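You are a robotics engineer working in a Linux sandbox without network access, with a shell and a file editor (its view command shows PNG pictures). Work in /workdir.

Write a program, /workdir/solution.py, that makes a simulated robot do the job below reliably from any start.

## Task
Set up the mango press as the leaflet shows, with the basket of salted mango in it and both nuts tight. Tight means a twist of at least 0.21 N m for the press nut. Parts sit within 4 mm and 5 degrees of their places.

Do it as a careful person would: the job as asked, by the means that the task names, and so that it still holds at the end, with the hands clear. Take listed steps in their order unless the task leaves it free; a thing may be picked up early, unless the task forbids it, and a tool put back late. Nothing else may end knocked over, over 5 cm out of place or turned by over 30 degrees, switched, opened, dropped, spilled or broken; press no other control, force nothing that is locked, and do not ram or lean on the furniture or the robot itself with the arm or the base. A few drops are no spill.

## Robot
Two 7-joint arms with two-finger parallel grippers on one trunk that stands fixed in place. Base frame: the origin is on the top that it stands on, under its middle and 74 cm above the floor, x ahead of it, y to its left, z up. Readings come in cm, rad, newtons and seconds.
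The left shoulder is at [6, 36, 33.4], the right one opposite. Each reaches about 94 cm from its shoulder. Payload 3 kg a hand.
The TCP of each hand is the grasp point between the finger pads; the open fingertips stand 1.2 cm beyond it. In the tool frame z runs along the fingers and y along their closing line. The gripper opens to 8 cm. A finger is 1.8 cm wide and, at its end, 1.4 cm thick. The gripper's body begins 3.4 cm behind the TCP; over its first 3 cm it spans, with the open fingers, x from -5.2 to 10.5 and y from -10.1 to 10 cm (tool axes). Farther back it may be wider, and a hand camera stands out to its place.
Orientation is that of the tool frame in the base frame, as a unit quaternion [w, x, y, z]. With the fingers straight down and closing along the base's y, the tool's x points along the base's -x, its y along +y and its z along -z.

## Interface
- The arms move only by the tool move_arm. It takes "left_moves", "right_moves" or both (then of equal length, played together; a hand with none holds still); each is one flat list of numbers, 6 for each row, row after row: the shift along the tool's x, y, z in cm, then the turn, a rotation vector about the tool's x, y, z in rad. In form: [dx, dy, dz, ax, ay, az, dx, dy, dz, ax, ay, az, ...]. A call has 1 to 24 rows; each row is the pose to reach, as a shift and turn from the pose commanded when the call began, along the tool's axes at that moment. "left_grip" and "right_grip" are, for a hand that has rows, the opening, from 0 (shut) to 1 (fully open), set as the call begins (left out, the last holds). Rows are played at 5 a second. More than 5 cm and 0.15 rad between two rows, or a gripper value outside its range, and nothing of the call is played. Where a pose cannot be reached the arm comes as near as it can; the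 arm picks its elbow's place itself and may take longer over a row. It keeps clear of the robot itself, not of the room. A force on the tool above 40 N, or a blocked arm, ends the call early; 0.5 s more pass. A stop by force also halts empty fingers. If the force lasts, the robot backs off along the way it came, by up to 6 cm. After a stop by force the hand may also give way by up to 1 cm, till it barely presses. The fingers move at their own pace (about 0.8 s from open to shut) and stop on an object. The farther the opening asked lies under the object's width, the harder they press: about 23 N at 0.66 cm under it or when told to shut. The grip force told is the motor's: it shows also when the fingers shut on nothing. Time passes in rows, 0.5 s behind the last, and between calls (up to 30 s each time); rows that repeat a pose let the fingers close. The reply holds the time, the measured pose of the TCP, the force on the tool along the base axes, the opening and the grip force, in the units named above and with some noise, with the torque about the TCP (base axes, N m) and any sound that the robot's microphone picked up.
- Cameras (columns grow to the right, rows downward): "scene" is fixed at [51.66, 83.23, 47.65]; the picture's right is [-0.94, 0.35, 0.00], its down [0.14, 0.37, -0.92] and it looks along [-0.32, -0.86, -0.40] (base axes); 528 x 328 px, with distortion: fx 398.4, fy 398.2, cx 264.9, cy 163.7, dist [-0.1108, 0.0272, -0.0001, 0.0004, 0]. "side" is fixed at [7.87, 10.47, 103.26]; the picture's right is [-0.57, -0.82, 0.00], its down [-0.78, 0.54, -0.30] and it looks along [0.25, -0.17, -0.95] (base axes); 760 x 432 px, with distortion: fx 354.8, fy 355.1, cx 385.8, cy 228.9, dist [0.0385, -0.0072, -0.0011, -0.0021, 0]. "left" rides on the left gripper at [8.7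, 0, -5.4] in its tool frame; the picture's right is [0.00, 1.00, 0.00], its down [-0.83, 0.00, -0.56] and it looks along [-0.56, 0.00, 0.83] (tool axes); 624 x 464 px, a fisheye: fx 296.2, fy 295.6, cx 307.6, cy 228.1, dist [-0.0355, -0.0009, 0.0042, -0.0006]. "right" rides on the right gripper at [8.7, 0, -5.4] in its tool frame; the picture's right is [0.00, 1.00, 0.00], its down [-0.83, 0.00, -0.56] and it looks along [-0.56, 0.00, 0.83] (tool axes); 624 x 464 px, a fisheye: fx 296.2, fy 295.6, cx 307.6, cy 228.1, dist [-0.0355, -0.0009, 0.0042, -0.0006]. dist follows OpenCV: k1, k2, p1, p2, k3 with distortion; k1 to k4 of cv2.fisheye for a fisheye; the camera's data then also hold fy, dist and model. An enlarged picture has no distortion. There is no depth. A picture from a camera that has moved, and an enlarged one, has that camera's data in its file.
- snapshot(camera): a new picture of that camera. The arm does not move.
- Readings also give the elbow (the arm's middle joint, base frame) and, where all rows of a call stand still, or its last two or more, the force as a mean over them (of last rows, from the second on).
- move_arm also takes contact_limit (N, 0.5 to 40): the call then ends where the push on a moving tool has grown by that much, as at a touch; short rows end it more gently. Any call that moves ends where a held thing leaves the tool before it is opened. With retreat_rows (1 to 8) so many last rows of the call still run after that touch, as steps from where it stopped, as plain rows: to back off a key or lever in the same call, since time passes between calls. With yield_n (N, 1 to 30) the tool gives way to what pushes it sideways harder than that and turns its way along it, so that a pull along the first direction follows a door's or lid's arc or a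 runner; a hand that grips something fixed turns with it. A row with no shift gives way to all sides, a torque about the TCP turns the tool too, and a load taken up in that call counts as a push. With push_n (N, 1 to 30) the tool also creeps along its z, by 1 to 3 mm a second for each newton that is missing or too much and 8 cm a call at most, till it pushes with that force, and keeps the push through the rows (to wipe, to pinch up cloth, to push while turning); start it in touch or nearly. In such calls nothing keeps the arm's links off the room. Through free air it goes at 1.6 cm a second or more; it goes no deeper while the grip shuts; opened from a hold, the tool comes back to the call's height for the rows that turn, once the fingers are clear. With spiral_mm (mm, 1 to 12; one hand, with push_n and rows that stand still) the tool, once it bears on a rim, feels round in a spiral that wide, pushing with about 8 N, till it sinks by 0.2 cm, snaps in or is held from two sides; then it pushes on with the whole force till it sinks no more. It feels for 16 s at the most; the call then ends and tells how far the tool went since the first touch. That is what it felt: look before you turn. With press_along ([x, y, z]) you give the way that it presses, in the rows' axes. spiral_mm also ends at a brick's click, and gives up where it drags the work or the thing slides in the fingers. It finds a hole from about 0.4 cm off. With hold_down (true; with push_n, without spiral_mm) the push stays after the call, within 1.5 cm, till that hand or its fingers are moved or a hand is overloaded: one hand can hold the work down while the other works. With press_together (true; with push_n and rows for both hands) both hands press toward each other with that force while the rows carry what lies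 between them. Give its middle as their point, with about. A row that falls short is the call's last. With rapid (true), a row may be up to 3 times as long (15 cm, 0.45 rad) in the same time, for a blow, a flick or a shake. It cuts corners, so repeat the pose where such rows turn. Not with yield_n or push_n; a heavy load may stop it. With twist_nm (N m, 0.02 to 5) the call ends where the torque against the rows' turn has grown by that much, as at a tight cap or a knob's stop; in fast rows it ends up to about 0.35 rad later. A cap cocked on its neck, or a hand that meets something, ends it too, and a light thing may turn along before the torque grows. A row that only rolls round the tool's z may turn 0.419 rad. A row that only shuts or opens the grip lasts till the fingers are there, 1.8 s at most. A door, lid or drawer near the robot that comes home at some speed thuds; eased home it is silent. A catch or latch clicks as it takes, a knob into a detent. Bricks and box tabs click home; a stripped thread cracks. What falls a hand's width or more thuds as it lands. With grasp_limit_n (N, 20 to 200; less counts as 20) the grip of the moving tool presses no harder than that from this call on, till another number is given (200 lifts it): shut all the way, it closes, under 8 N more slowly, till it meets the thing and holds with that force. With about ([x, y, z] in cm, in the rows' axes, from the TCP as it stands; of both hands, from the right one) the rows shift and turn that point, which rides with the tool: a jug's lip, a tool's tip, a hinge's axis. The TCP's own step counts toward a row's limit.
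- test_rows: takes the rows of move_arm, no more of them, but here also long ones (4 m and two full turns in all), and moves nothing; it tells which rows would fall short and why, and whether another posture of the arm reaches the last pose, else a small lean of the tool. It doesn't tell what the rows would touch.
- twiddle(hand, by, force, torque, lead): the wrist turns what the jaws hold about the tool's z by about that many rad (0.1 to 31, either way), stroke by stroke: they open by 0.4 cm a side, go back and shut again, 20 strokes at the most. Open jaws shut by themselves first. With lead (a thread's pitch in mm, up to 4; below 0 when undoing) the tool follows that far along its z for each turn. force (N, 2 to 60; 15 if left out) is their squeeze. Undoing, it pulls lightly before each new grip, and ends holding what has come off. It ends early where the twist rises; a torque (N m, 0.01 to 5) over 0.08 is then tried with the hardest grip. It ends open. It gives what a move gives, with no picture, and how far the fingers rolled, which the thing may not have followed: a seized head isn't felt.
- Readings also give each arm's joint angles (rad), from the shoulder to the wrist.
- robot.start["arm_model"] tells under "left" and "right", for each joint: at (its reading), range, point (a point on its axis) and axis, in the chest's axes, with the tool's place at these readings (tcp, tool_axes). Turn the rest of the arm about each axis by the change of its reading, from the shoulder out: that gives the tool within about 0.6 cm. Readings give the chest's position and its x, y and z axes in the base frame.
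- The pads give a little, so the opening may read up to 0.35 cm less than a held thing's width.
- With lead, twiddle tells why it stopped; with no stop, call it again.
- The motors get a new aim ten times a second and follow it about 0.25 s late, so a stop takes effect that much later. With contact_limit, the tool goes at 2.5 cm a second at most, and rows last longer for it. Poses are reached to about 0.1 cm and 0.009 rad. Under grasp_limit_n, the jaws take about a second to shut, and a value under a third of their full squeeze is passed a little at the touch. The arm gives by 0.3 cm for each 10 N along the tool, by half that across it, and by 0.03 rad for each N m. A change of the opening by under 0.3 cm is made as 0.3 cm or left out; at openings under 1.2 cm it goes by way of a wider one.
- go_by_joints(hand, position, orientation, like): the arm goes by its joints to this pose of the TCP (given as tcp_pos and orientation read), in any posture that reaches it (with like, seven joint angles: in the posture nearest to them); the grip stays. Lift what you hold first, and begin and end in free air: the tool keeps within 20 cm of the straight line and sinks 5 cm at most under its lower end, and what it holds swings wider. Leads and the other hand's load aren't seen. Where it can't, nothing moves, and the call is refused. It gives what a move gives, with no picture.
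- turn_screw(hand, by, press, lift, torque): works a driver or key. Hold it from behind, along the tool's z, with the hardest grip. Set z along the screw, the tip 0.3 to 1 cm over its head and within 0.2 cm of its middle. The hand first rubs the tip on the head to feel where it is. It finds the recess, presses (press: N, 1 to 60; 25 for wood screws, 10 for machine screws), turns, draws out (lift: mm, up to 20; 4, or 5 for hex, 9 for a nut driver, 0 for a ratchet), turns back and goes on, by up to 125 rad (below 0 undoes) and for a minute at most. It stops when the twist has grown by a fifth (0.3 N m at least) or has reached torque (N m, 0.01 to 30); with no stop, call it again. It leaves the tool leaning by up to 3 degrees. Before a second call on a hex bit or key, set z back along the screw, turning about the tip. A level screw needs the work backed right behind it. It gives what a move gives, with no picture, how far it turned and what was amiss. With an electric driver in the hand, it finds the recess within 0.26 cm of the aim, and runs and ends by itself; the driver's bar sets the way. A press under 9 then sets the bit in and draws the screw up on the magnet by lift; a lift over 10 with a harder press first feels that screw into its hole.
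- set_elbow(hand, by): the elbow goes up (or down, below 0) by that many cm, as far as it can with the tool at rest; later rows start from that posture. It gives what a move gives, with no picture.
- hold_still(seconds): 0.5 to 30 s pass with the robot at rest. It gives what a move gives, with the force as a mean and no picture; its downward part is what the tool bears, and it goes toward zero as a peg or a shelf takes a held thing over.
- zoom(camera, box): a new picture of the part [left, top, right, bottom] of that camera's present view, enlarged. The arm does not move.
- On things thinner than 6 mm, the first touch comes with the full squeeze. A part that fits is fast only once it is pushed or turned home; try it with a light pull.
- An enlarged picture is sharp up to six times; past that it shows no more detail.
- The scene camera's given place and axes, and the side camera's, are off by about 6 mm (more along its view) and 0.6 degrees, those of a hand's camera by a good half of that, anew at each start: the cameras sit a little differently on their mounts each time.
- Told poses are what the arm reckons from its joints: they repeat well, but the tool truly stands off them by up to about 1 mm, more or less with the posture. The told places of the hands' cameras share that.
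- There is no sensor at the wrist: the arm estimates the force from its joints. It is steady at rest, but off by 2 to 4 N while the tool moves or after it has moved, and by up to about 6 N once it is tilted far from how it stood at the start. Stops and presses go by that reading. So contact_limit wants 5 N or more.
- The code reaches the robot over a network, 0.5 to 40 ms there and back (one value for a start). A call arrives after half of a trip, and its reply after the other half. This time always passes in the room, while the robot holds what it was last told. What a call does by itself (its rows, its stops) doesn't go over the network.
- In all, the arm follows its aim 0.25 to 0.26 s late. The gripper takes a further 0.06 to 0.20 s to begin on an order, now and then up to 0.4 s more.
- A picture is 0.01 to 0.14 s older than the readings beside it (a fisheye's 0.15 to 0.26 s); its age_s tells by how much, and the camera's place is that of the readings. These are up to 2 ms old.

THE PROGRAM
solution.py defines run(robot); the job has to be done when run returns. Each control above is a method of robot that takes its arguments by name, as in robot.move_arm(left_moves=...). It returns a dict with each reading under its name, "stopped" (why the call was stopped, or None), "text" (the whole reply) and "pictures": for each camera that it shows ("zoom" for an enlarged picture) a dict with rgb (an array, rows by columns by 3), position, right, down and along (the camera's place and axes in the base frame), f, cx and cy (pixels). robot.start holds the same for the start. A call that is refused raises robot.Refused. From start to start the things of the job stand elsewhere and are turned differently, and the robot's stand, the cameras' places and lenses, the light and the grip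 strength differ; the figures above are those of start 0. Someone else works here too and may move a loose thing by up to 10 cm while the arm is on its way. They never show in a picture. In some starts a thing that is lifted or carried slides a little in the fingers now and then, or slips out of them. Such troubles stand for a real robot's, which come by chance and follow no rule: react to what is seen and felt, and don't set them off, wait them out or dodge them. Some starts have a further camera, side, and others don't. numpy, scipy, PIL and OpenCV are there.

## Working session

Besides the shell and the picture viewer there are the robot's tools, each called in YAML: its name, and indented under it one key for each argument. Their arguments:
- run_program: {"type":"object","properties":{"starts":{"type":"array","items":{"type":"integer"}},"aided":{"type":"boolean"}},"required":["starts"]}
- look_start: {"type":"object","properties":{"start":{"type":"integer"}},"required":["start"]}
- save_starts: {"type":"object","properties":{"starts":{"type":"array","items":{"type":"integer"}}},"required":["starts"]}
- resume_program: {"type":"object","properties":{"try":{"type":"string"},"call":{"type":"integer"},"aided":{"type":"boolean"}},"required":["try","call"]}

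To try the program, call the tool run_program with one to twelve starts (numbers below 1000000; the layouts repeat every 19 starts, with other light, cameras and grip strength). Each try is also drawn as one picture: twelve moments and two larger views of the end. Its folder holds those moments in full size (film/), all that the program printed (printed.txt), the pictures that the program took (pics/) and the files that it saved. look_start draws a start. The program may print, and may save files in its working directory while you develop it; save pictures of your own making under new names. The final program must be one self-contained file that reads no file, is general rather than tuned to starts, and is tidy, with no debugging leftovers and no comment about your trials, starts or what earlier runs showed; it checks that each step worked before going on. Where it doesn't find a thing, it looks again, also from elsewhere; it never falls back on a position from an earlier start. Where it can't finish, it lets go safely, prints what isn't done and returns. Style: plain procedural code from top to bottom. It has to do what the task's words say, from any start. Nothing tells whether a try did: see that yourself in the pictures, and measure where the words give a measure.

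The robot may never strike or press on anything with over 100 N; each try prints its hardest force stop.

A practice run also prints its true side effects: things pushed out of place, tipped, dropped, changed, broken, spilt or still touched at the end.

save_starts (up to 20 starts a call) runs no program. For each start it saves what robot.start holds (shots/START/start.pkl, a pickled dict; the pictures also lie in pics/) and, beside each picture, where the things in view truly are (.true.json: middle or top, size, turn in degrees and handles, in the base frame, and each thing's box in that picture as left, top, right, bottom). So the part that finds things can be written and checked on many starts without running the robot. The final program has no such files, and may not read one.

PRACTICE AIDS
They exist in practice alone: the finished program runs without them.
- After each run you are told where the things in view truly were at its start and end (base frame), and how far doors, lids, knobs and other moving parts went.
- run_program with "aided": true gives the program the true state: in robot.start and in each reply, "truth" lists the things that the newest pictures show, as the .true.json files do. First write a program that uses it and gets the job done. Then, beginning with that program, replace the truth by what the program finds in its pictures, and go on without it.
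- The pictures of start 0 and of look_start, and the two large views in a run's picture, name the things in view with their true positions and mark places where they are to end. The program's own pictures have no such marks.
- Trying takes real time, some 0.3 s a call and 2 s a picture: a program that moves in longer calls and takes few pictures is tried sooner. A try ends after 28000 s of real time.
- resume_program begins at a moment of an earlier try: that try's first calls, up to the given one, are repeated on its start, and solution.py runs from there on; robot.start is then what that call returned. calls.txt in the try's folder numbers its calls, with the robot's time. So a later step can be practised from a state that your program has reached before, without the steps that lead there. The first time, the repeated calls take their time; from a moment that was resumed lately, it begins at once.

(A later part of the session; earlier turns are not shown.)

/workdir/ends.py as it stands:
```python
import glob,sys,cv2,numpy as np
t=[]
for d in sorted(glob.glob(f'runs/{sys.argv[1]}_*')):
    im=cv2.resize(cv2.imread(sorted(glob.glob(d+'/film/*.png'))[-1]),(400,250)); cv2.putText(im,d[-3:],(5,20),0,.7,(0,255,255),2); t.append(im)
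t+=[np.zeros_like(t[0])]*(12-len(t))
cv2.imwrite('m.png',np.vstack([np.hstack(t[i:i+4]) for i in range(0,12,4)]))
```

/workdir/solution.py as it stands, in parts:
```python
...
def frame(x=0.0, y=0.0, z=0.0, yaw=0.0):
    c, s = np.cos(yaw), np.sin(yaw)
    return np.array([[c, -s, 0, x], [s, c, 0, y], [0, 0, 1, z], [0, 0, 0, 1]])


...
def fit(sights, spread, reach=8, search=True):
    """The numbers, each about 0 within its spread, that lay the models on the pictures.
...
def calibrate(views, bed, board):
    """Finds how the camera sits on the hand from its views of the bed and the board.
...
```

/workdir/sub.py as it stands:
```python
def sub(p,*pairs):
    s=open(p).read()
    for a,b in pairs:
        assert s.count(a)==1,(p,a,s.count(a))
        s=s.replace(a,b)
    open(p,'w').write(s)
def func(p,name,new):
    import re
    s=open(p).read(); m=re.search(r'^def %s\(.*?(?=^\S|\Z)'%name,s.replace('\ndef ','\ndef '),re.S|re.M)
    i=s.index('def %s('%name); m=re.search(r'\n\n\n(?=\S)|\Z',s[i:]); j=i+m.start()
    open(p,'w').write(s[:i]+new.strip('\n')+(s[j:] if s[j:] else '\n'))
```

```bash
cd /workdir && grep -n "def tune_camera" -A45 src/d_job.py && grep -n "^import\|^from" src/a_head.py && cat mk.sh && cat t_cal3.py | head -60
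```

```text
12:def tune_camera(job, hand, first_view):
13-    """Looks at the bed from three more sides and learns how this hand's camera sits."""
14-    views = [first_view]
15-    for yaw, z, ahead in ((30, 22, 1), (-60, 30, -2), (-150, 22, 1)):
16-        vantage = job.bed @ pointing_down(0, 0, z - BOARD_TOP, yaw * DEG * SIDE[hand]) @ frame(ahead)
17-        if go_to(job, [(hand, [vantage])]):
18-            views.append(look(job, hand))
19-    mount, bed, board, support = calibrate(views, job.bed, job.board)
20-    if len(views) < 3 or support < 0.55:
21-        return False
22-    job.mount[hand], job.bed, job.board = job.mount[hand] @ mount, bed, board
23-    first_view.eye = first_view.eye @ mount
24-    return True
25-
26-
27-def get_bearings(job):
28-    """Finds the board and the bed and tunes both cameras. Gives two views of the board."""
29-    for hand in HANDS:
30-        must(rise(job, hand, 34, 3.0), "raising the hands")
31-    for inward in (0, 7, -5):
32-        views = survey(job, inward)
33-        job.board = find_base(views, "board")
34-        if job.board is None:
35-            continue
36-        for hand, view in zip(HANDS, views):
37-            job.white[hand] = view.white = board_colour(view, job.board)
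38-        job.bed = find_base(views, "bed")
39-        if job.bed is not None and tune_camera(job, "right", views[1]) and tune_camera(job, "left", views[0]):
40-            return views
41-    raise Trouble("the press bed was not found")
42-
43-
44-def overlaps(name, pose, things):
45-    """Whether a part at this pose would take up room that one of those things has."""
46-    feet, sky = apply(pose, top_face(name)) * [1, 1, 0], frame(*pose[:2, 3], 1000)
47-    return any(behind(feet, sky, SHAPES[kind], there, 0).mean() > (0.05 if kind == name else 0.25)
48-               for kind, there in things)
49-
50-
51-def take_stock(job, views):
52-    """Lists the loose parts that these views show. Tells whether all of them showed well."""
53-    job.loose, complete = [], True
54-    for name in ("basket", "plate", "bar", "dish", "block", "nut"):
55-        wanted = (2 if name == "nut" else 1) - sum(name == built for built, _ in job.built)
56-        if not wanted:
57-            continue
9:from itertools import product
10:from types import SimpleNamespace as Record
12:import cv2
13:import numpy as np
14:from scipy.spatial.transform import Rotation
#!/bin/bash
# mk.sh dev | final
cd /workdir; cat src/a_head.py src/b_arm.py src/c_vision.py src/d_job.py > solution.py
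[ "$1" = dev ] && cat src/z_dev.py >> solution.py
python3 -c "import solution" && rm -rf __pycache__ && wc -l solution.py
import json,glob,os,sys,pickle,numpy as np,cv2
from multiprocessing import Pool
import solution as S
cv2.setNumThreads(1)
def told(p):
    T=np.eye(4); T[:3]=np.column_stack([p[k] for k in("right","down","along","position")]); return T
def getpic(f):
    j=json.load(open(f[:-4]+'.json')); j['rgb']=cv2.imread(f)[:,:,::-1].copy(); return j
_l=pickle.load(open('runs/082_start41/log.pkl','rb')); CAM={l['hand']:S.inverse(l['tool'])@told(l['pic']) for l in _l[:2]}
r2=lambda a:np.round(a,2).tolist()
def one(d):
    F=sorted((f for f in glob.glob(d+'/pics/*.png') if '/000' not in f),key=lambda f:int(os.path.basename(f).split('_')[0]))
    def V(f):
        h='left' if 'left' in f else 'right'; p=getpic(f); return S.make_view(p,np.eye(4),np.ones(3),told(p)@S.inverse(CAM[h]),8)
    vs=[V(f) for f in F[:2]]; board=S.find_base(vs,'board')
    for v in vs: v.white=S.board_colour(v,board)
    bed=S.find_base(vs,'bed'); out=[d[-3:]]
    for h,v,fs in (('right',vs[1],F[2:5]),('left',vs[0],F[5:8])):
        if not all(h in f for f in fs): continue
        views=[v]+[V(f) for f in fs]
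        import time; t0=time.process_time()
        grid=lambda bed:max((S.calibrate(views,bed@S.frame(x,y),board) for x,y in S.product((-0.7,0,0.7),range(-2,3))),key=lambda f:f[3])
        m,b2,bo2,s=grid(bed); dt=time.process_time()-t0; m0,b0,_,s0=S.calibrate(views,bed,board)
        out+=['|',h[0],r2([s0,s]),'dbed',r2(S.apart(b0,b2)),'dcam',r2(np.linalg.norm((m-m0)[:3,3]))]
        if h=='right':
            P=[grid(b2@S.frame(x,y,0,a)) for x,y,a in ((0.9,2.4,0.02),(-0.9,-2.4,-0.02),(0.35,-1.5,0.03))]
            out+=['perturbed',r2([p[3] for p in P]),r2([S.apart(p[1],b2) for p in P]),f'{dt:.1f}s']
        bed,board=b2,bo2
    out+=[r2(bed[:2,3])]
    return out
if __name__=='__main__':
    for o in Pool().map(one,[d for a in sys.argv[1:] for d in sorted(glob.glob(f'runs/{a}*'))],1): print(*o)
```

```bash
cd /workdir && python3 - <<'E'
from sub import sub
sub('src/d_job.py',("""    mount, bed, board, support = calibrate(views, job.bed, job.board)
""","""    guesses = [job.bed @ frame(x, y) for x, y in product((-0.7, 0, 0.7), range(-2, 3))]
    mount, bed, board, support = max((calibrate(views, guess, job.board) for guess in guesses), key=lambda fit: fit[3])
"""))
E
./mk.sh final; awk 'length>120' solution.py; cp solution.py final_v7.py; rm -rf src_v7; cp -r src src_v7; diff final_v6.py final_v7.py; grep -n "^def fit\|^fit" solution.py
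```

```text
1484 solution.py
1058c1058,1059
<     mount, bed, board, support = calibrate(views, job.bed, job.board)
---
>     guesses = [job.bed @ frame(x, y) for x, y in product((-0.7, 0, 0.7), range(-2, 3))]
>     mount, bed, board, support = max((calibrate(views, guess, job.board) for guess in guesses), key=lambda fit: fit[3])
715:def fit(sights, spread, reach=8, search=True):
985:def fit_press(job, view, guess, screens, spread):
```

```bash
cd /workdir && sed -n 1,420p solution.py
```

```text
"""Sets up the mango press: dish, basket, plate, block, bar, then both nuts tight.

The hand cameras find each thing by laying a model of its edges on the picture. A part is
measured again before the grasp, in the fingers, and on its seat; what went wrong is redone.

Lengths are in cm, angles in rad, poses are 4 x 4 matrices in the base frame.
A part's frame lies in the middle of its foot, with z up.
"""
from itertools import product
from types import SimpleNamespace as Record

import cv2
import numpy as np
from scipy.spatial.transform import Rotation

DEG = np.pi / 180
HANDS = ("left", "right")
SIDE = {"left": 1, "right": -1}
SHOULDER = {"left": np.array([6.0, 36.0, 33.4]), "right": np.array([6.0, -36.0, 33.4])}
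FLIP = np.diag([-1.0, 1.0, -1.0, 1.0])  # a tool that points straight down
WRIST = 20.7  # from the grasp point back to the wrist
ROWS = 24  # of one call, at the most
TRAVEL = 21.0  # a height at which the empty hand clears the press
SURE = 0.35  # the least merit of a fit that counts as seen
FELL_SHORT = "the arm fell short"

BOARD_TOP = 0.8
BED_TOP = 3.5
POST = 7.8  # from the middle of the bed to each post
POST_TOP = 16.5
NUT_SEAT = 15.4
PITCH_MM = 1.25
TIGHT_NM = 0.24  # the 0.21 N m of a tight nut, and a margin for the reading's noise

# A shape is a list of tiers: (x, y, size, bottom, top). The size is a radius or a
# pair of half lengths.
SHAPES = {
    "board": [(0, 0, (12.0, 33.0), 0, 0.8)],
    "bed": [(0, 0, (6.6, 10.8), 0.05, 2.6)]
    + [(0, y, *tier) for y in (-POST, POST) for tier in ((0.8, 2.6, 12.97), (0.4, 12.97, 15.6))],
    "dish": [(0, 0, 5.2, 0.25, 2.57)],
    "basket": [(0, 0, 4.0, 0.05, 6.95)],
    "plate": [(0, 0, 3.6, 0.12, 0.8), (0, 0, 1.1, 0.8, 2.82)],
    "block": [(0, 0, 2.0, 0.05, 4.36), (0, 0, 0.6, 4.4, 5.25)],
    "bar": [(0, 0, (9.8, 1.4), 0, 1.6)],
    "nut": [(0, 0, 1.47, 0.4, 1.38), (0, 0, 0.88, 0.04, 0.35)],
    "upturned nut": [(0, 0, 1.5, 0.08, 0.92), (0, 0, 0.88, 1.05, 1.36)],
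}

# Further edges on the faces: (x, y, size, z).
MARKS = {
    "dish": [(0, 0, 5.0, 2.6)],
    "basket": [(0, 0, 3.75, 7.0)],
    "plate": [(0, 0, 0.9, 3.0)],
    "block": [(0, 0, 0.4, 5.4), (0, 0, 1.18, 0.04)],
    "bar": [(-POST, 0, 0.55, 1.6), (0, 0, 0.7, 1.6), (POST, 0, 0.55, 1.6)],
    "nut": [(0, 0, 0.42, 1.38), (0, 0, 0.5, 0.04)],
    "upturned nut": [(0, 0, 0.5, 1.36)],
}

# The colour seen from above, with the board as white: the ranges of its hue (degrees from red)
# and of its saturation.
GREY, BROWN, BRASS = ((-180, 180), (0, 0.14)), ((10, 52), (0.12, 2)), ((66, 100), (0.2, 2))
TINTS = {"board": ((-180, 180), (0, 0.45)), "bed": GREY, "dish": GREY, "basket": ((72, 150), (0.14, 2)),
         "plate": ((52, 69), (0.2, 2)), "block": BROWN, "bar": BROWN, "nut": BRASS, "upturned nut": BRASS}

# How each part is taken and set down.
#   grip: height of the grasp point over its foot
#   width: of the part between the pads
#   offsets: of its middle from the grasp point, along the tool's x and y
#   leans, yaw_step: the leans of the hand and the step between its yaws at the pick, in degrees
#   yaws: of the hand at the press, in degrees
#   entry, seat: height of its foot where it meets the press and where it comes to rest
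PARTS = {
    "dish": Record(height=2.6, grip=2.1, width=0.3, offsets=[(0, 5.1), (0, -5.1)],
                   leans=(0,), yaw_step=15, yaws=(-105, -90, -75, 75, 90, 105), entry=3.4, seat=2.9),
    "basket": Record(height=7.0, grip=6.5, width=0.3, offsets=[(0, 3.88), (0, -3.88)],
                     leans=(0,), yaw_step=15, yaws=(-105, -90, -75, 75, 90, 105), entry=4.6, seat=3.3),
    "plate": Record(height=3.0, grip=2.5, width=2.2, offsets=[(0, 0)],
                    leans=(0, -10, 10, -20, 20), yaw_step=15, yaws=(-130, -50, 50, 130), entry=10.3, seat=8.5),
    "block": Record(height=5.4, grip=3.6, width=4.0, offsets=[(0, 0)],
                    leans=(0, -12, 12, -24, 24), yaw_step=15, yaws=(-130, -50, 50, 130), entry=11.5, seat=9.3),
    "bar": Record(height=1.6, grip=1.4, width=2.8, offsets=[(0, 0), (-3, 0), (3, 0)],
                  leans=(0, -8, 8, -14, 14), yaw_step=180, yaws=(-90, 90), entry=POST_TOP, seat=13.8),
    "nut": Record(height=1.4, grip=1.35, width=2.9, offsets=[(0, 0)],
                  leans=range(-30, 21, 10), yaw_step=5, yaws=range(-180, 180, 30), entry=POST_TOP, seat=16.1),
}
NUT = PARTS["nut"]

# The parts that may topple and roll: each tilt at which they can come to rest, and the sweep that
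# tips them from there to their next one or lets them drop onto their feet, in degrees.
FALLEN = {"plate": {90: 45, 141: 72, 180: 39}, "block": {90: 62, 148: 58}, "nut": {90: 32}}


class Trouble(Exception):
    """A step cannot be finished."""


# ---------------------------------------------------------------- geometry

def frame(x=0.0, y=0.0, z=0.0, yaw=0.0):
    c, s = np.cos(yaw), np.sin(yaw)
    return np.array([[c, -s, 0, x], [s, c, 0, y], [0, 0, 1, z], [0, 0, 0, 1]])


def nudge(shift_and_turn):
    pose = frame(*shift_and_turn[:3])
    pose[:3, :3] = Rotation.from_rotvec(shift_and_turn[3:]).as_matrix()
    return pose


def pitch(angle):
    return nudge([0, 0, 0, 0, angle, 0])


def inverse(pose):
    return np.linalg.inv(pose)


def apply(pose, points):
    return points @ pose[:3, :3].T + pose[:3, 3]


def turn_of(pose):
    return Rotation.from_matrix(pose[:3, :3]).as_rotvec()


def yaw_of(pose):
    return np.arctan2(pose[1, 0], pose[0, 0])


def tilt_of(pose):
    return np.arccos(min(1.0, abs(pose[2, 2])))


def has_fallen(pose):
    return pose[2, 2] < 0.5


def wrap(angle):
    return (angle + np.pi) % (2 * np.pi) - np.pi


def apart(a, b):
    """Level distance between two poses."""
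    return np.linalg.norm(a[:2, 3] - b[:2, 3])


def at_height(pose, z):
    return frame(z=z - pose[2, 3]) @ pose


def drawn_back(pose, z):
    """The tool's pose, moved to that height along its own axis, or straight up if it leans far."""
    return pose @ frame(z=(z - pose[2, 3]) / pose[2, 2]) if tilt_of(pose) < 35 * DEG else at_height(pose, z)


def outline(size, spacing):
    """Points round a circle or a rectangle, and their outward normals."""
    if np.isscalar(size):
        count = 4 * max(3, round(np.pi * size / 2 / spacing))
        angles = (np.arange(count) + 0.5) * 2 * np.pi / count
        normals = np.stack([np.cos(angles), np.sin(angles), 0 * angles], -1)
        return size * normals, normals
    points, normals = [], []
    for axis in (0, 1):
        count = max(3, round(2 * size[1 - axis] / spacing))
        for sign in (-1, 1):
            normal = sign * np.eye(3)[axis]
            for along in ((np.arange(count) + 0.5) * 2 / count - 1) * size[1 - axis]:
                points.append(size[axis] * normal + along * np.eye(3)[1 - axis])
                normals.append(normal)
    return np.array(points), np.array(normals)


def lowest(name, pose):
    """The height of the part's lowest point at this pose."""
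    return min(apply(pose, outline(size, 0.5)[0] + [x, y, z])[:, 2].min()
               for x, y, size, bottom, top in SHAPES[name] for z in (bottom, top))


# ---------------------------------------------------------------- moving the arms

def call(job, control, **arguments):
    """Gives the robot's reply and keeps its readings. A refused call counts as stopped."""
    try:
        reply = getattr(job.robot, control)(**arguments)
    except job.robot.Refused as refusal:
        return {"stopped": f"{control} was refused ({refusal})"}
    if "left_tcp_pos" in reply:
        job.readings = reply
    return reply


def tool(job, hand):
    w, x, y, z = job.readings[hand + "_orientation"]
    pose = frame(*job.readings[hand + "_tcp_pos"])
    pose[:3, :3] = Rotation.from_quat([x, y, z, w]).as_matrix()
    return pose


def opening(job, hand):
    return job.readings[hand + "_opening"]


def azimuth(hand, pose):
    x, y = pose[:2, 3] - SHOULDER[hand][:2]
    return np.arctan2(y, x)


def wrist_turn(hand, pose):
    """How far the last joint stands from the middle of its range at this pose."""
    return wrap(yaw_of(pose @ FLIP) - azimuth(hand, pose) + SIDE[hand] * 45 * DEG)


def upright_joints(hand, pose):
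    """The joint angles that reach this pose with the elbow straight up."""
    out = np.linalg.norm(pose[:2, 3] - SHOULDER[hand][:2]) - 8.8
    up = pose[2, 3] + WRIST - SHOULDER[hand][2]
    span = np.hypot(out, up)
    lean = np.arctan2(out, up) - np.arccos(np.clip((span ** 2 - 476) / (65.4 * span), -1, 1))
    bend = np.arccos(np.clip((span ** 2 - 2614) / 2570, -1, 1))
    shoulder, elbow = lean - 0.255, bend + 0.467
    return [-SIDE[hand] * azimuth(hand, pose), shoulder, 0.0, elbow, 0.0, np.pi - shoulder - elbow,
            SIDE[hand] * wrist_turn(hand, pose) - 45 * DEG]


def between(hand, start, goal, step, turn_step=0.13):
    """Poses along the straight way, turning the way that the wrist's range allows."""
    spin = (azimuth(hand, goal) + wrist_turn(hand, goal)
            - azimuth(hand, start) - wrist_turn(hand, start))
    lean = turn_of(frame(yaw=-spin) @ goal @ inverse(start))
    shift = goal[:3, 3] - start[:3, 3]
    count = 1 + int(max(np.linalg.norm(shift) / step, (abs(spin) + np.linalg.norm(lean)) / turn_step))
    poses = []
    for t in np.arange(1, count + 1) / count:
        pose = frame(yaw=t * spin) @ nudge(np.r_[0, 0, 0, t * lean]) @ start
        pose[:3, 3] = start[:3, 3] + t * shift
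        poses.append(pose)
    return poses


def rows_for(start, poses):
    """The poses as rows for move_arm, counted from the start."""
    rows, last = [], np.zeros(3)
    for pose in poses:
        relative = inverse(start) @ pose
        turn = turn_of(relative)
        if np.linalg.norm(turn - last) > np.pi:
            turn = turn - 2 * np.pi * turn / np.linalg.norm(turn)
        rows += [float(value) for value in (*relative[:3, 3], *turn)]
        last = turn
    return rows


def play(job, hand, poses, **options):
    """Runs through the poses in one call; tells why the arm stopped early, or None."""
    return call(job, "move_arm", **{hand + "_moves": rows_for(tool(job, hand), poses)}, **options)["stopped"]


def move(job, hand, goal, step=3.0, **options):
    """Goes straight to the goal; tells why the arm stopped early, or None."""
    for _ in range(6):
        poses = between(hand, tool(job, hand), goal, step)
        stopped = play(job, hand, poses[:ROWS], **options)
        if stopped:
            return stopped
        if len(poses) <= ROWS:
            break
    return FELL_SHORT if np.linalg.norm(tool(job, hand)[:3, 3] - goal[:3, 3]) > 0.7 else None


def roll(job, hand, angle, step=0.41, **options):
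    """Turns the hand about its own axis; tells why it stopped early, or None."""
    angles = np.linspace(0, angle, 2 + int(abs(angle) / step))[1:]
    rows = [float(value) for each in angles for value in (0, 0, 0, 0, 0, each)]
    return call(job, "move_arm", **{hand + "_moves": rows}, **options)["stopped"]


def unwind(job, hand):
    """Rolls the hand till its last joint is in the middle of its range."""
    return roll(job, hand, SIDE[hand] * (job.readings[hand + "_joint angles"][6] + 45 * DEG))


def settle(job, hand, goal):
    """Takes out what is left of the error after a move."""
    for _ in range(3):
        error = inverse(tool(job, hand)) @ goal
        if np.linalg.norm(error[:3, 3]) < 0.03 and np.linalg.norm(turn_of(error)) < 0.003:
            break
        stopped = move(job, hand, goal, step=0.5)
        if stopped:
            return stopped
    return None


def set_jaws(job, hand, width, force=200):
    """Opens or shuts the fingers with that force at the most. Fingers that halt while opening are told again."""
    order = {hand + "_moves": [0.0] * 6, hand + "_grip": float(np.clip(width / 8, 0, 1))}
    for _ in range(2):
        call(job, "move_arm", grasp_limit_n=force, **order)
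        if opening(job, hand) > width - 0.4:
            break


def rise(job, hand, z, step=2.0):
    """Draws the hand back along its fingers to that height, or else straight up, unless it is there already."""
    here = tool(job, hand)
    stopped = move(job, hand, drawn_back(here, z), step) if here[2, 3] < z - 0.5 else None
    return move(job, hand, at_height(here, z), step) if stopped == FELL_SHORT else stopped


def swing_to(job, hand, goal, posture):
    """Goes to the goal by the joints, into the posture nearest to this one."""
    x, y, z, w = Rotation.from_matrix(goal[:3, :3]).as_quat().tolist()
    return call(job, "go_by_joints", hand=hand, position=goal[:3, 3].tolist(), orientation=[w, x, y, z],
                like=[float(angle) for angle in posture])["stopped"]


def elbow_astray(job, hand):
    """Whether the upper arm is twisted, so that the elbow would swing far out as the arm draws back."""
    way = azimuth(hand, tool(job, hand) @ frame(z=-WRIST))
    x, y, _ = job.readings[hand + "_elbow"] - SHOULDER[hand]
    swing = max(abs(y * np.cos(way) - x * np.sin(way)), 16 * abs(job.readings[hand + "_joint angles"][2]))
    return swing > (4 if hand == "right" else 10)


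def straighten_elbow(job, hand):
    """Brings the elbow upright, with the hand high enough to sink a little on the way."""
    stopped = rise(job, hand, TRAVEL + 6)
    if not stopped and swing_to(job, hand, tool(job, hand), upright_joints(hand, tool(job, hand))):
        return call(job, "set_elbow", hand=hand, by=20)["stopped"]
    return stopped


def travel(job, hand, goal):
    """Takes the empty hand over the press to a pose in free air, in legs that keep the elbow in check.

    Where the arm cannot follow the straight way, it goes by its joints.
    """
    stopped = rise(job, hand, TRAVEL)
    for _ in range(12):
        if not stopped and elbow_astray(job, hand):
            stopped = straighten_elbow(job, hand)
        poses = between(hand, tool(job, hand), goal, 3.5)
        leg = 4 if elbow_astray(job, hand) else 8
        if stopped or len(poses) <= leg:
            break
        stopped = play(job, hand, poses[:min(len(poses) - 3, leg)])
    stopped = stopped or move(job, hand, goal, 3.5)
    if stopped == FELL_SHORT and tool(job, hand)[2, 3] > TRAVEL - 1:
        above = at_height(goal, max(goal[2, 3], TRAVEL + 6))
        stopped = swing_to(job, hand, above, upright_joints(hand, above)) or move(job, hand, goal)
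    return stopped


def must(stopped, doing):
    if stopped:
        raise Trouble(f"while {doing}: {stopped.split(';')[0]}")


def pointing_down(x, y, z, yaw):
    return frame(x, y, z, yaw) @ FLIP


def aside(hand):
    return pointing_down(58, 26 * SIDE[hand], 39, 0)


def other(hand):
    return "left" if hand == "right" else "right"


# ---------------------------------------------------------------- planning

def carry_height(name):
    return max(TRAVEL, POST_TOP + 2.0 + PARTS[name].grip)


def free_width(part):
    return min(part.width + 2.0, 8.0)


def obstacles(job, but=None):
    """Points on all that the hand has to keep clear of: the parts, the leaflet and the robot's mast."""
    things = [("bed", job.bed)] + job.loose + [(name, job.bed @ pose) for name, pose in job.built]
    points = [apply(pose, outline(size, 0.5)[0] + [x, y, z])
              for name, pose in things if pose is not but
              for x, y, size, bottom, top in SHAPES[name] for z in np.arange(top, bottom, -3)]
    if but is not None and but[2, 3] < BOARD_TOP / 2:
        points.append(apply(job.board, outline(SHAPES["board"][0][2], 0.5)[0] + [0, 0, BOARD_TOP]))
    y, z = (grid.ravel() for grid in np.meshgrid(np.arange(-36.0, 37), np.arange(0.0, 27)))
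    leaflet = apply(job.board, np.stack([12.8 + 0.53 * z, y, z], -1))
    mast = [outline(size, 0.5)[0] + [0, 0, z] for size, z in ((5.8, 6), ((7.8, 2.4), 12), (2.0, 20), (2.0, 30))]
    return np.vstack(points + mast + [leaflet])


def clearance(hand, pose, width, points):
    """The least gap between those points and the hand and wrist at this pose."""
    in_hand = apply(inverse(pose), points)
    in_arm = apply(frame(yaw=azimuth(hand, pose) - yaw_of(pose @ FLIP)), in_hand)
    in_finger = np.where([False, True, False], np.abs(in_hand) - width / 2, in_hand)
    # Each piece: its range in x and in y, a rounding, and how far it reaches along z.
    pieces = [
        (in_finger, (-0.9, 0.9), (-1.0, 1.4), 0, 1.2),
        (in_finger, (-1.2, 1.2), (-1.0, 2.8), 0, -0.6),
        (in_hand, (-2.6, 2.6), (-10.2, 10.2), 0, -3.4),
        (in_hand, (0.0, 10.6), (-1.7, 1.7), 0, -3.4),
        (in_hand, (-5.3, 0.0), (-1.7, 1.7), 0, -4.5),
        (in_hand, (0.0, 0.0), (0.0, 4.2), 5.0, -9.0),
        (in_arm, (0.0, 10.0), (-3.0, 3.0), 5.5, -15.0),
    ]
    gaps = []
    for local, (x0, x1), (y0, y1), rounding, low in pieces:
        beyond = np.maximum(np.maximum([x0, y0] - local[:, :2], local[:, :2] - [x1, y1]), 0)
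        gaps.append(np.maximum(np.linalg.norm(beyond, axis=1) - rounding, local[:, 2] - low).min())
    return min(gaps)


def clears_wall(job, hand, pose):
```

```bash
cd /workdir && python3 - <<'E'
from sub import sub
sub('src/d_job.py',("""    guesses = [job.bed @ frame(x, y) for x, y in product((-0.7, 0, 0.7), range(-2, 3))]
    mount, bed, board, support = max((calibrate(views, guess, job.board) for guess in guesses), key=lambda fit: fit[3])
""","""    fits = [calibrate(views, job.bed @ frame(x, y), job.board) for x, y in product((-0.7, 0, 0.7), range(-2, 3))]
    mount, bed, board, support = max(fits, key=lambda each: each[3])
"""))
E
./mk.sh final; awk 'length>120' solution.py; cp solution.py final_v7.py; rm -rf src_v7; cp -r src src_v7; diff final_v6.py final_v7.py
```

```text
1484 solution.py
1058c1058,1059
<     mount, bed, board, support = calibrate(views, job.bed, job.board)
---
>     fits = [calibrate(views, job.bed @ frame(x, y), job.board) for x, y in product((-0.7, 0, 0.7), range(-2, 3))]
>     mount, bed, board, support = max(fits, key=lambda each: each[3])
```

run_program:
  starts: [185]

```text
start 185: the program ran to its end; ended at 1012 s after 589 calls; force stops 0; side effects: none; picture: runs/085_start185/film.png
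truly, at the start (base frame, cm): brine dish middle [38.2, 22.8, 2.1], turned -90.0 degrees; mango basket middle [37.4, -14.4, 4.3], turned -169.0 degrees; pressing plate middle [21.8, 23.0, 2.3], turned 33.0 degrees; pressure block middle [21.2, 13.2, 3.5], turned -68.0 degrees; press bar middle [23.8, -18.9, 1.6], turned -90.0 degrees; press nut middle [30.0, -13.2, 1.5], turned -90.0 degrees; press nut middle [36.2, -24.8, 1.5], turned 2.0 degrees; mango press leaflet middle [60.2, 10.0, 13.3], turned -89.0 degrees
truly, at the end (base frame, cm): brine dish middle [33.1, 3.5, 4.2], turned -124.0 degrees; mango basket middle [33.1, 3.5, 6.8], turned -171.0 degrees; pressing plate middle [33.2, 3.5, 10.0], turned 29.0 degrees; pressure block middle [33.2, 3.5, 12.0], turned -132.0 degrees; press bar middle [33.0, 3.5, 14.6], turned -91.0 degrees; press nut middle [32.9, -4.3, 16.1], turned -102.0 degrees; press nut middle [33.3, 11.3, 16.1], turned -3.0 degrees; mango press leaflet middle [60.2, 10.0, 13.3], turned -89.0 degrees
Trying the bar again: while lifting the bar: stopped in row 4 (left hand): the held thing left the tool.
The mango press is set up, and both nuts are tight.
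```

run_program:
  starts: [190,191,192,193,194,195,196,197,198,199]

```text
start 190: the program ran to its end; ended at 990 s after 565 calls; force stops 0; side effects: none; picture: runs/086_start190/film.png
truly, at the start (base frame, cm): brine dish middle [38.2, 22.8, 2.1], turned -90.0 degrees; mango basket middle [38.8, -16.2, 4.3], turned -90.0 degrees; pressing plate middle [26.0, 23.5, 2.3], turned 113.0 degrees; pressure block middle [41.0, 32.1, 3.5], turned -174.0 degrees; press bar middle [23.8, -18.9, 1.6], turned -90.0 degrees; press nut middle [28.8, -26.6, 1.5], turned 44.0 degrees; press nut middle [41.6, -27.4, 1.5], turned -121.0 degrees; mango press leaflet middle [58.2, 4.0, 13.3], turned -86.0 degrees; press bed middle [33.0, 3.3, 8.6], turned -90.0 degrees
truly, at the end (base frame, cm): brine dish middle [33.0, 3.3, 4.2], turned -121.0 degrees; mango basket middle [33.0, 3.3, 6.8], turned -88.0 degrees; pressing plate middle [33.0, 3.3, 10.0], turned 122.0 degrees; pressure block middle [32.9, 3.4, 12.0], turned 150.0 degrees; press bar middle [32.9, 3.3, 14.6], turned -90.0 degrees; press nut middle [33.0, 11.1, 16.1], turned 32.0 degrees; press nut middle [32.9, -4.5, 16.1], turned -64.0 degrees; mango press leaflet middle [58.2, 4.0, 13.3], turned -86.0 degrees
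The mango press is set up, and both nuts are tight.

start 191: the program ran to its end; ended at 1046 s after 612 calls; force stops 0; side effects: none; picture: runs/086_start191/film.png
truly, at the start (base frame, cm): brine dish middle [38.2, 22.8, 2.1], turned -90.0 degrees; mango basket middle [38.8, -16.2, 4.3], turned -90.0 degrees; pressing plate middle [27.1, 23.9, 2.3], turned -175.0 degrees; pressure block middle [26.8, 33.9, 3.5], turned 39.0 degrees; press bar middle [23.8, -18.9, 1.6], turned -90.0 degrees; press nut middle [22.0, -1.2, 1.5], turned 27.0 degrees; press nut middle [31.2, -11.7, 1.5], turned -154.0 degrees; mango press leaflet middle [58.2, 2.5, 13.3], turned -95.0 degrees; press bed middle [33.0, 3.3, 8.6], turned -90.0 degrees
truly, at the end (base frame, cm): brine dish middle [33.0, 3.2, 4.2], turned -122.0 degrees; mango basket middle [33.0, 3.3, 6.8], turned -92.0 degrees; pressing plate middle [33.0, 3.3, 10.0], turned -165.0 degrees; pressure block middle [33.0, 3.3, 12.0], turned 49.0 degrees; press bar middle [33.0, 3.2, 14.6], turned -90.0 degrees; press nut middle [32.9, 11.1, 16.1], turned -31.0 degrees; press nut middle [32.9, -4.5, 16.1], turned 178.0 degrees; mango press leaflet middle [58.2, 2.5, 13.3], turned -95.0 degrees
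Trying the block again: the block has been moved.
Trying the nut again: while lifting the nut: stopped in row 10 (left hand): the held thing left the tool.
The mango press is set up, and both nuts are tight.

start 192: the program ran to its end; ended at 1040 s after 590 calls; force stops 0; side effects: none; picture: runs/086_start192/film.png
truly, at the start (base frame, cm): brine dish middle [38.2, 17.8, 2.1], turned -90.0 degrees; mango basket middle [38.8, -21.2, 4.3], turned -90.0 degrees; pressing plate middle [23.8, 16.2, 2.3], turned -34.0 degrees; pressure block middle [23.0, 27.1, 3.5], turned -172.0 degrees; press bar middle [23.8, -23.9, 1.6], turned -90.0 degrees; press nut middle [28.6, -21.6, 1.5], turned -103.0 degrees; press nut middle [40.9, -32.0, 1.5], turned -165.0 degrees; mango press leaflet middle [59.6, 3.7, 13.3], turned -95.0 degrees
truly, at the end (base frame, cm): brine dish middle [32.9, -1.7, 4.2], turned -166.0 degrees; mango basket middle [33.0, -1.7, 6.8], turned -62.0 degrees; pressing plate middle [33.0, -1.6, 10.0], turned -10.0 degrees; pressure block middle [32.9, -1.7, 12.0], turned -164.0 degrees; press bar middle [32.9, -1.7, 14.6], turned -91.0 degrees; press nut middle [33.1, 6.1, 16.1], turned -118.0 degrees; press nut middle [32.8, -9.5, 16.1], turned -151.0 degrees; mango press leaflet middle [59.6, 3.7, 13.3], turned -95.0 degrees
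Trying the bar again: the bar has been moved.
The mango press is set up, and both nuts are tight.

start 193: the program ran to its end; ended at 1040 s after 622 calls; force stops 0; side effects: none; picture: runs/086_start193/film.png
truly, at the start (base frame, cm): brine dish middle [38.2, 22.8, 2.1], turned -90.0 degrees; mango basket middle [38.8, -16.2, 4.3], turned -90.0 degrees; pressing plate middle [26.0, 21.8, 2.3], turned -90.0 degrees; pressure block middle [22.2, 13.8, 3.5], turned -158.0 degrees; press bar middle [23.8, -18.9, 1.6], turned -90.0 degrees; press nut middle [22.4, -3.8, 1.5], turned 80.0 degrees; press nut middle [30.5, -25.7, 1.5], turned -90.0 degrees; mango press leaflet middle [56.8, -4.5, 13.3], turned -89.0 degrees; press bed middle [33.0, 3.3, 8.6], turned -90.0 degrees; press work board middle [33.0, 3.3, 0.4], turned -90.0 degrees
truly, at the end (base frame, cm): brine dish middle [32.9, 3.4, 4.2], turned -88.0 degrees; mango basket middle [33.0, 3.3, 6.8], turned -89.0 degrees; pressing plate middle [32.9, 3.3, 10.0], turned -65.0 degrees; pressure block middle [32.9, 3.3, 12.0], turned -108.0 degrees; press bar middle [32.9, 3.3, 14.6], turned -90.0 degrees; press nut middle [32.9, -4.5, 16.1], turned -31.0 degrees; press nut middle [33.0, 11.1, 16.1], turned -92.0 degrees; mango press leaflet middle [56.8, -4.5, 13.3], turned -89.0 degrees
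Trying the dish again: the dish has been moved.
Trying the nut again: while lifting the nut: stopped in row 5 (left hand): the held thing left the tool.
Trying the nut again: the nut has been moved.
The mango press is set up, and both nuts are tight.

start 194: the program ran to its end; ended at 1065 s after 636 calls; force stops 0; side effects: none; picture: runs/086_start194/film.png
truly, at the start (base frame, cm): brine dish middle [38.2, 22.8, 2.1], turned -90.0 degrees; mango basket middle [40.3, -16.1, 4.3], turned -113.0 degrees; pressing plate middle [24.0, 22.7, 2.3], turned 83.0 degrees; pressure block middle [21.3, 32.7, 3.5], turned -58.0 degrees; press bar middle [23.8, -18.9, 1.6], turned -90.0 degrees; press nut middle [29.5, -23.6, 1.5], turned -26.0 degrees; press nut middle [39.0, -26.3, 1.5], turned 78.0 degrees; mango press leaflet middle [58.7, 0.0, 13.3], turned -87.0 degrees; press bed middle [33.0, 3.3, 8.6], turned -90.0 degrees; press work board middle [33.0, 3.3, 0.4], turned -90.0 degrees
truly, at the end (base frame, cm): brine dish middle [33.0, 3.4, 4.2], turned -135.0 degrees; mango basket middle [33.0, 3.3, 6.8], turned -114.0 degrees; pressing plate middle [33.0, 3.3, 10.0], turned 77.0 degrees; pressure block middle [33.0, 3.2, 12.0], turned -61.0 degrees; press bar middle [33.0, 3.3, 14.6], turned -90.0 degrees; press nut middle [33.0, 11.2, 16.1], turned -32.0 degrees; press nut middle [32.9, -4.4, 16.1], turned 132.0 degrees; mango press leaflet middle [58.7, 0.0, 13.3], turned -87.0 degrees
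Trying the dish again: the dish is no longer where it was.
The mango press is set up, and both nuts are tight.

start 195: the program ran to its end; ended at 998 s after 582 calls; force stops 0; side effects: none; picture: runs/086_start195/film.png
truly, at the start (base frame, cm): brine dish middle [38.2, 22.8, 2.1], turned -90.0 degrees; mango basket middle [38.8, -16.2, 4.3], turned -90.0 degrees; pressing plate middle [26.5, 19.8, 2.3], turned 81.0 degrees; pressure block middle [22.1, 10.9, 3.5], turned -45.0 degrees; press bar middle [23.8, -26.6, 1.6], turned 55.0 degrees; press nut middle [23.1, -2.6, 1.5], turned 125.0 degrees; press nut middle [33.6, -26.1, 1.5], turned 171.0 degrees; mango press leaflet middle [57.9, 9.7, 13.3], turned -89.0 degrees; press bed middle [33.0, 3.3, 8.6], turned -90.0 degrees; press work board middle [33.0, 3.3, 0.4], turned -90.0 degrees
truly, at the end (base frame, cm): brine dish middle [33.0, 3.4, 4.2], turned -76.0 degrees; mango basket middle [33.0, 3.3, 6.8], turned -89.0 degrees; pressing plate middle [33.0, 3.3, 10.0], turned 106.0 degrees; pressure block middle [33.0, 3.2, 12.0], turned 5.0 degrees; press bar middle [32.9, 3.3, 14.6], turned 89.0 degrees; press nut middle [33.0, 11.1, 16.1], turned 49.0 degrees; press nut middle [32.9, -4.5, 16.1], turned 148.0 degrees; mango press leaflet middle [57.9, 9.7, 13.3], turned -89.0 degrees
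The mango press is set up, and both nuts are tight.

start 196: the program ran to its end; ended at 1128 s after 680 calls; force stops 0; side effects: none; picture: runs/086_start196/film.png
truly, at the start (base frame, cm): brine dish middle [38.2, 22.8, 2.1], turned -90.0 degrees; mango basket middle [38.8, -16.2, 4.3], turned -90.0 degrees; pressing plate middle [24.7, 23.6, 2.3], turned 31.0 degrees; pressure block middle [39.0, 32.4, 3.5], turned 145.0 degrees; press bar middle [23.8, -18.9, 1.6], turned -90.0 degrees; press nut middle [31.7, -20.8, 1.5], turned 176.0 degrees; press nut middle [39.6, -23.9, 1.5], turned -145.0 degrees; mango press leaflet middle [59.0, 4.2, 13.3], turned -83.0 degrees; press bed middle [33.0, 3.3, 8.6], turned -90.0 degrees; press work board middle [33.0, 3.3, 0.4], turned -90.0 degrees
truly, at the end (base frame, cm): brine dish middle [33.0, 3.4, 4.2], turned -121.0 degrees; mango basket middle [33.2, 3.4, 6.8], turned -124.0 degrees; pressing plate middle [33.2, 3.4, 10.0], turned 41.0 degrees; pressure block middle [33.2, 3.4, 12.0], turned 110.0 degrees; press bar middle [33.1, 3.3, 14.6], turned -90.0 degrees; press nut middle [33.0, -4.4, 16.1], turned 157.0 degrees; press nut middle [33.1, 11.2, 16.1], turned -91.0 degrees; mango press leaflet middle [59.0, 4.2, 13.3], turned -83.0 degrees
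Trying the basket again: while bringing the basket to the press: stopped in row 4 (right hand): the held thing left the tool.
Trying the basket again: the basket has been moved.
Trying the nut again: while lifting the nut: stopped in row 4 (right hand): the held thing left the tool.
The mango press is set up, and both nuts are tight.

start 197: the program ran to its end; ended at 1038 s after 601 calls; force stops 0; side effects: none; picture: runs/086_start197/film.png
truly, at the start (base frame, cm): brine dish middle [38.2, 22.8, 2.1], turned -90.0 degrees; mango basket middle [38.8, -16.2, 4.3], turned -90.0 degrees; pressing plate middle [21.6, 22.0, 2.3], turned 5.0 degrees; pressure block middle [26.0, 31.6, 3.5], turned -90.0 degrees; press bar middle [23.8, -18.9, 1.6], turned -90.0 degrees; press nut middle [30.9, -20.9, 1.5], turned -31.0 degrees; press nut middle [39.6, -27.1, 1.5], turned 117.0 degrees; mango press leaflet middle [57.4, 3.0, 13.3], turned -92.0 degrees; press bed middle [33.0, 3.3, 8.6], turned -90.0 degrees; press work board middle [33.0, 3.3, 0.4], turned -90.0 degrees
truly, at the end (base frame, cm): brine dish middle [33.0, 3.4, 4.2], turned -122.0 degrees; mango basket middle [33.0, 3.4, 6.8], turned -90.0 degrees; pressing plate middle [33.0, 3.4, 10.0], turned 29.0 degrees; pressure block middle [33.0, 3.4, 12.0], turned -80.0 degrees; press bar middle [32.9, 3.4, 14.6], turned -91.0 degrees; press nut middle [33.1, 11.2, 16.1], turned -52.0 degrees; press nut middle [32.8, -4.4, 16.1], turned 173.0 degrees; mango press leaflet middle [57.4, 3.0, 13.3], turned -92.0 degrees
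The mango press is set up, and both nuts are tight.

start 198: the program ran to its end; ended at 995 s after 587 calls; force stops 1, the hardest at 40 N; side effects: none; picture: runs/086_start198/film.png
truly, at the start (base frame, cm): brine dish middle [38.2, 22.8, 2.1], turned -90.0 degrees; mango basket middle [37.4, -15.3, 4.3], turned -90.0 degrees; pressing plate middle [21.7, 21.8, 2.3], turned 29.0 degrees; pressure block middle [37.6, 32.8, 3.5], turned -131.0 degrees; press bar middle [23.8, -18.9, 1.6], turned -90.0 degrees; press nut middle [30.0, -13.2, 1.5], turned -90.0 degrees; press nut middle [28.5, -24.0, 1.5], turned -171.0 degrees; mango press leaflet middle [57.7, 9.5, 13.3], turned -93.0 degrees
truly, at the end (base frame, cm): brine dish middle [33.0, 3.3, 4.2], turned -122.0 degrees; mango basket middle [33.0, 3.4, 6.8], turned -91.0 degrees; pressing plate middle [33.0, 3.3, 10.0], turned 39.0 degrees; pressure block middle [32.9, 3.3, 12.0], turned -152.0 degrees; press bar middle [32.9, 3.3, 14.6], turned -91.0 degrees; press nut middle [32.8, -4.5, 16.1], turned -104.0 degrees; press nut middle [33.1, 11.1, 16.1], turned -176.0 degrees; mango press leaflet middle [57.7, 9.5, 13.3], turned -93.0 degrees
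Trying the nut again: the nut has been moved.
The mango press is set up, and both nuts are tight.

start 199: the program ran to its end; ended at 1031 s after 587 calls; force stops 0; side effects: none; picture: runs/086_start199/film.png
truly, at the start (base frame, cm): brine dish middle [38.2, 12.8, 2.1], turned -90.0 degrees; mango basket middle [38.8, -26.2, 4.3], turned -90.0 degrees; pressing plate middle [27.5, 13.2, 2.3], turned 171.0 degrees; pressure block middle [38.3, 21.9, 3.5], turned -70.0 degrees; press bar middle [23.8, -28.9, 1.6], turned -90.0 degrees; press nut middle [43.3, -35.7, 1.5], turned -82.0 degrees; press nut middle [31.5, -28.1, 1.5], turned 119.0 degrees; mango press leaflet middle [58.6, 3.4, 13.3], turned -87.0 degrees; press bed middle [33.0, -6.7, 8.6], turned -90.0 degrees; press work board middle [33.0, -6.7, 0.4], turned -90.0 degrees
truly, at the end (base frame, cm): brine dish middle [33.0, -6.7, 4.2], turned -124.0 degrees; mango basket middle [33.1, -6.7, 6.8], turned -62.0 degrees; pressing plate middle [33.2, -6.8, 10.0], turned -165.0 degrees; pressure block middle [33.1, -6.8, 12.0], turned -50.0 degrees; press bar middle [33.0, -6.7, 14.6], turned -90.0 degrees; press nut middle [32.9, -14.5, 16.1], turned 34.0 degrees; press nut middle [33.1, 1.1, 16.1], turned 115.0 degrees; mango press leaflet middle [58.6, 3.4, 13.3], turned -87.0 degrees
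The mango press is set up, and both nuts are tight.
```

```bash
cd /workdir && python3 ends.py 086; ls runs/086_start198; grep -n -i "force" runs/086_start198/calls.txt | grep -v grasp_limit | head -20; head -5 runs/086_start198/calls.txt; grep -n -i "stop" runs/086_start198/calls.txt | head -20
```

```text
calls.txt
film
film.png
pics
printed.txt
solution.py
1 1.0 s move_arm
2 3.7 s go_by_joints
3 6.4 s go_by_joints
4 7.4 s hold_still
5 7.4 s snapshot
```

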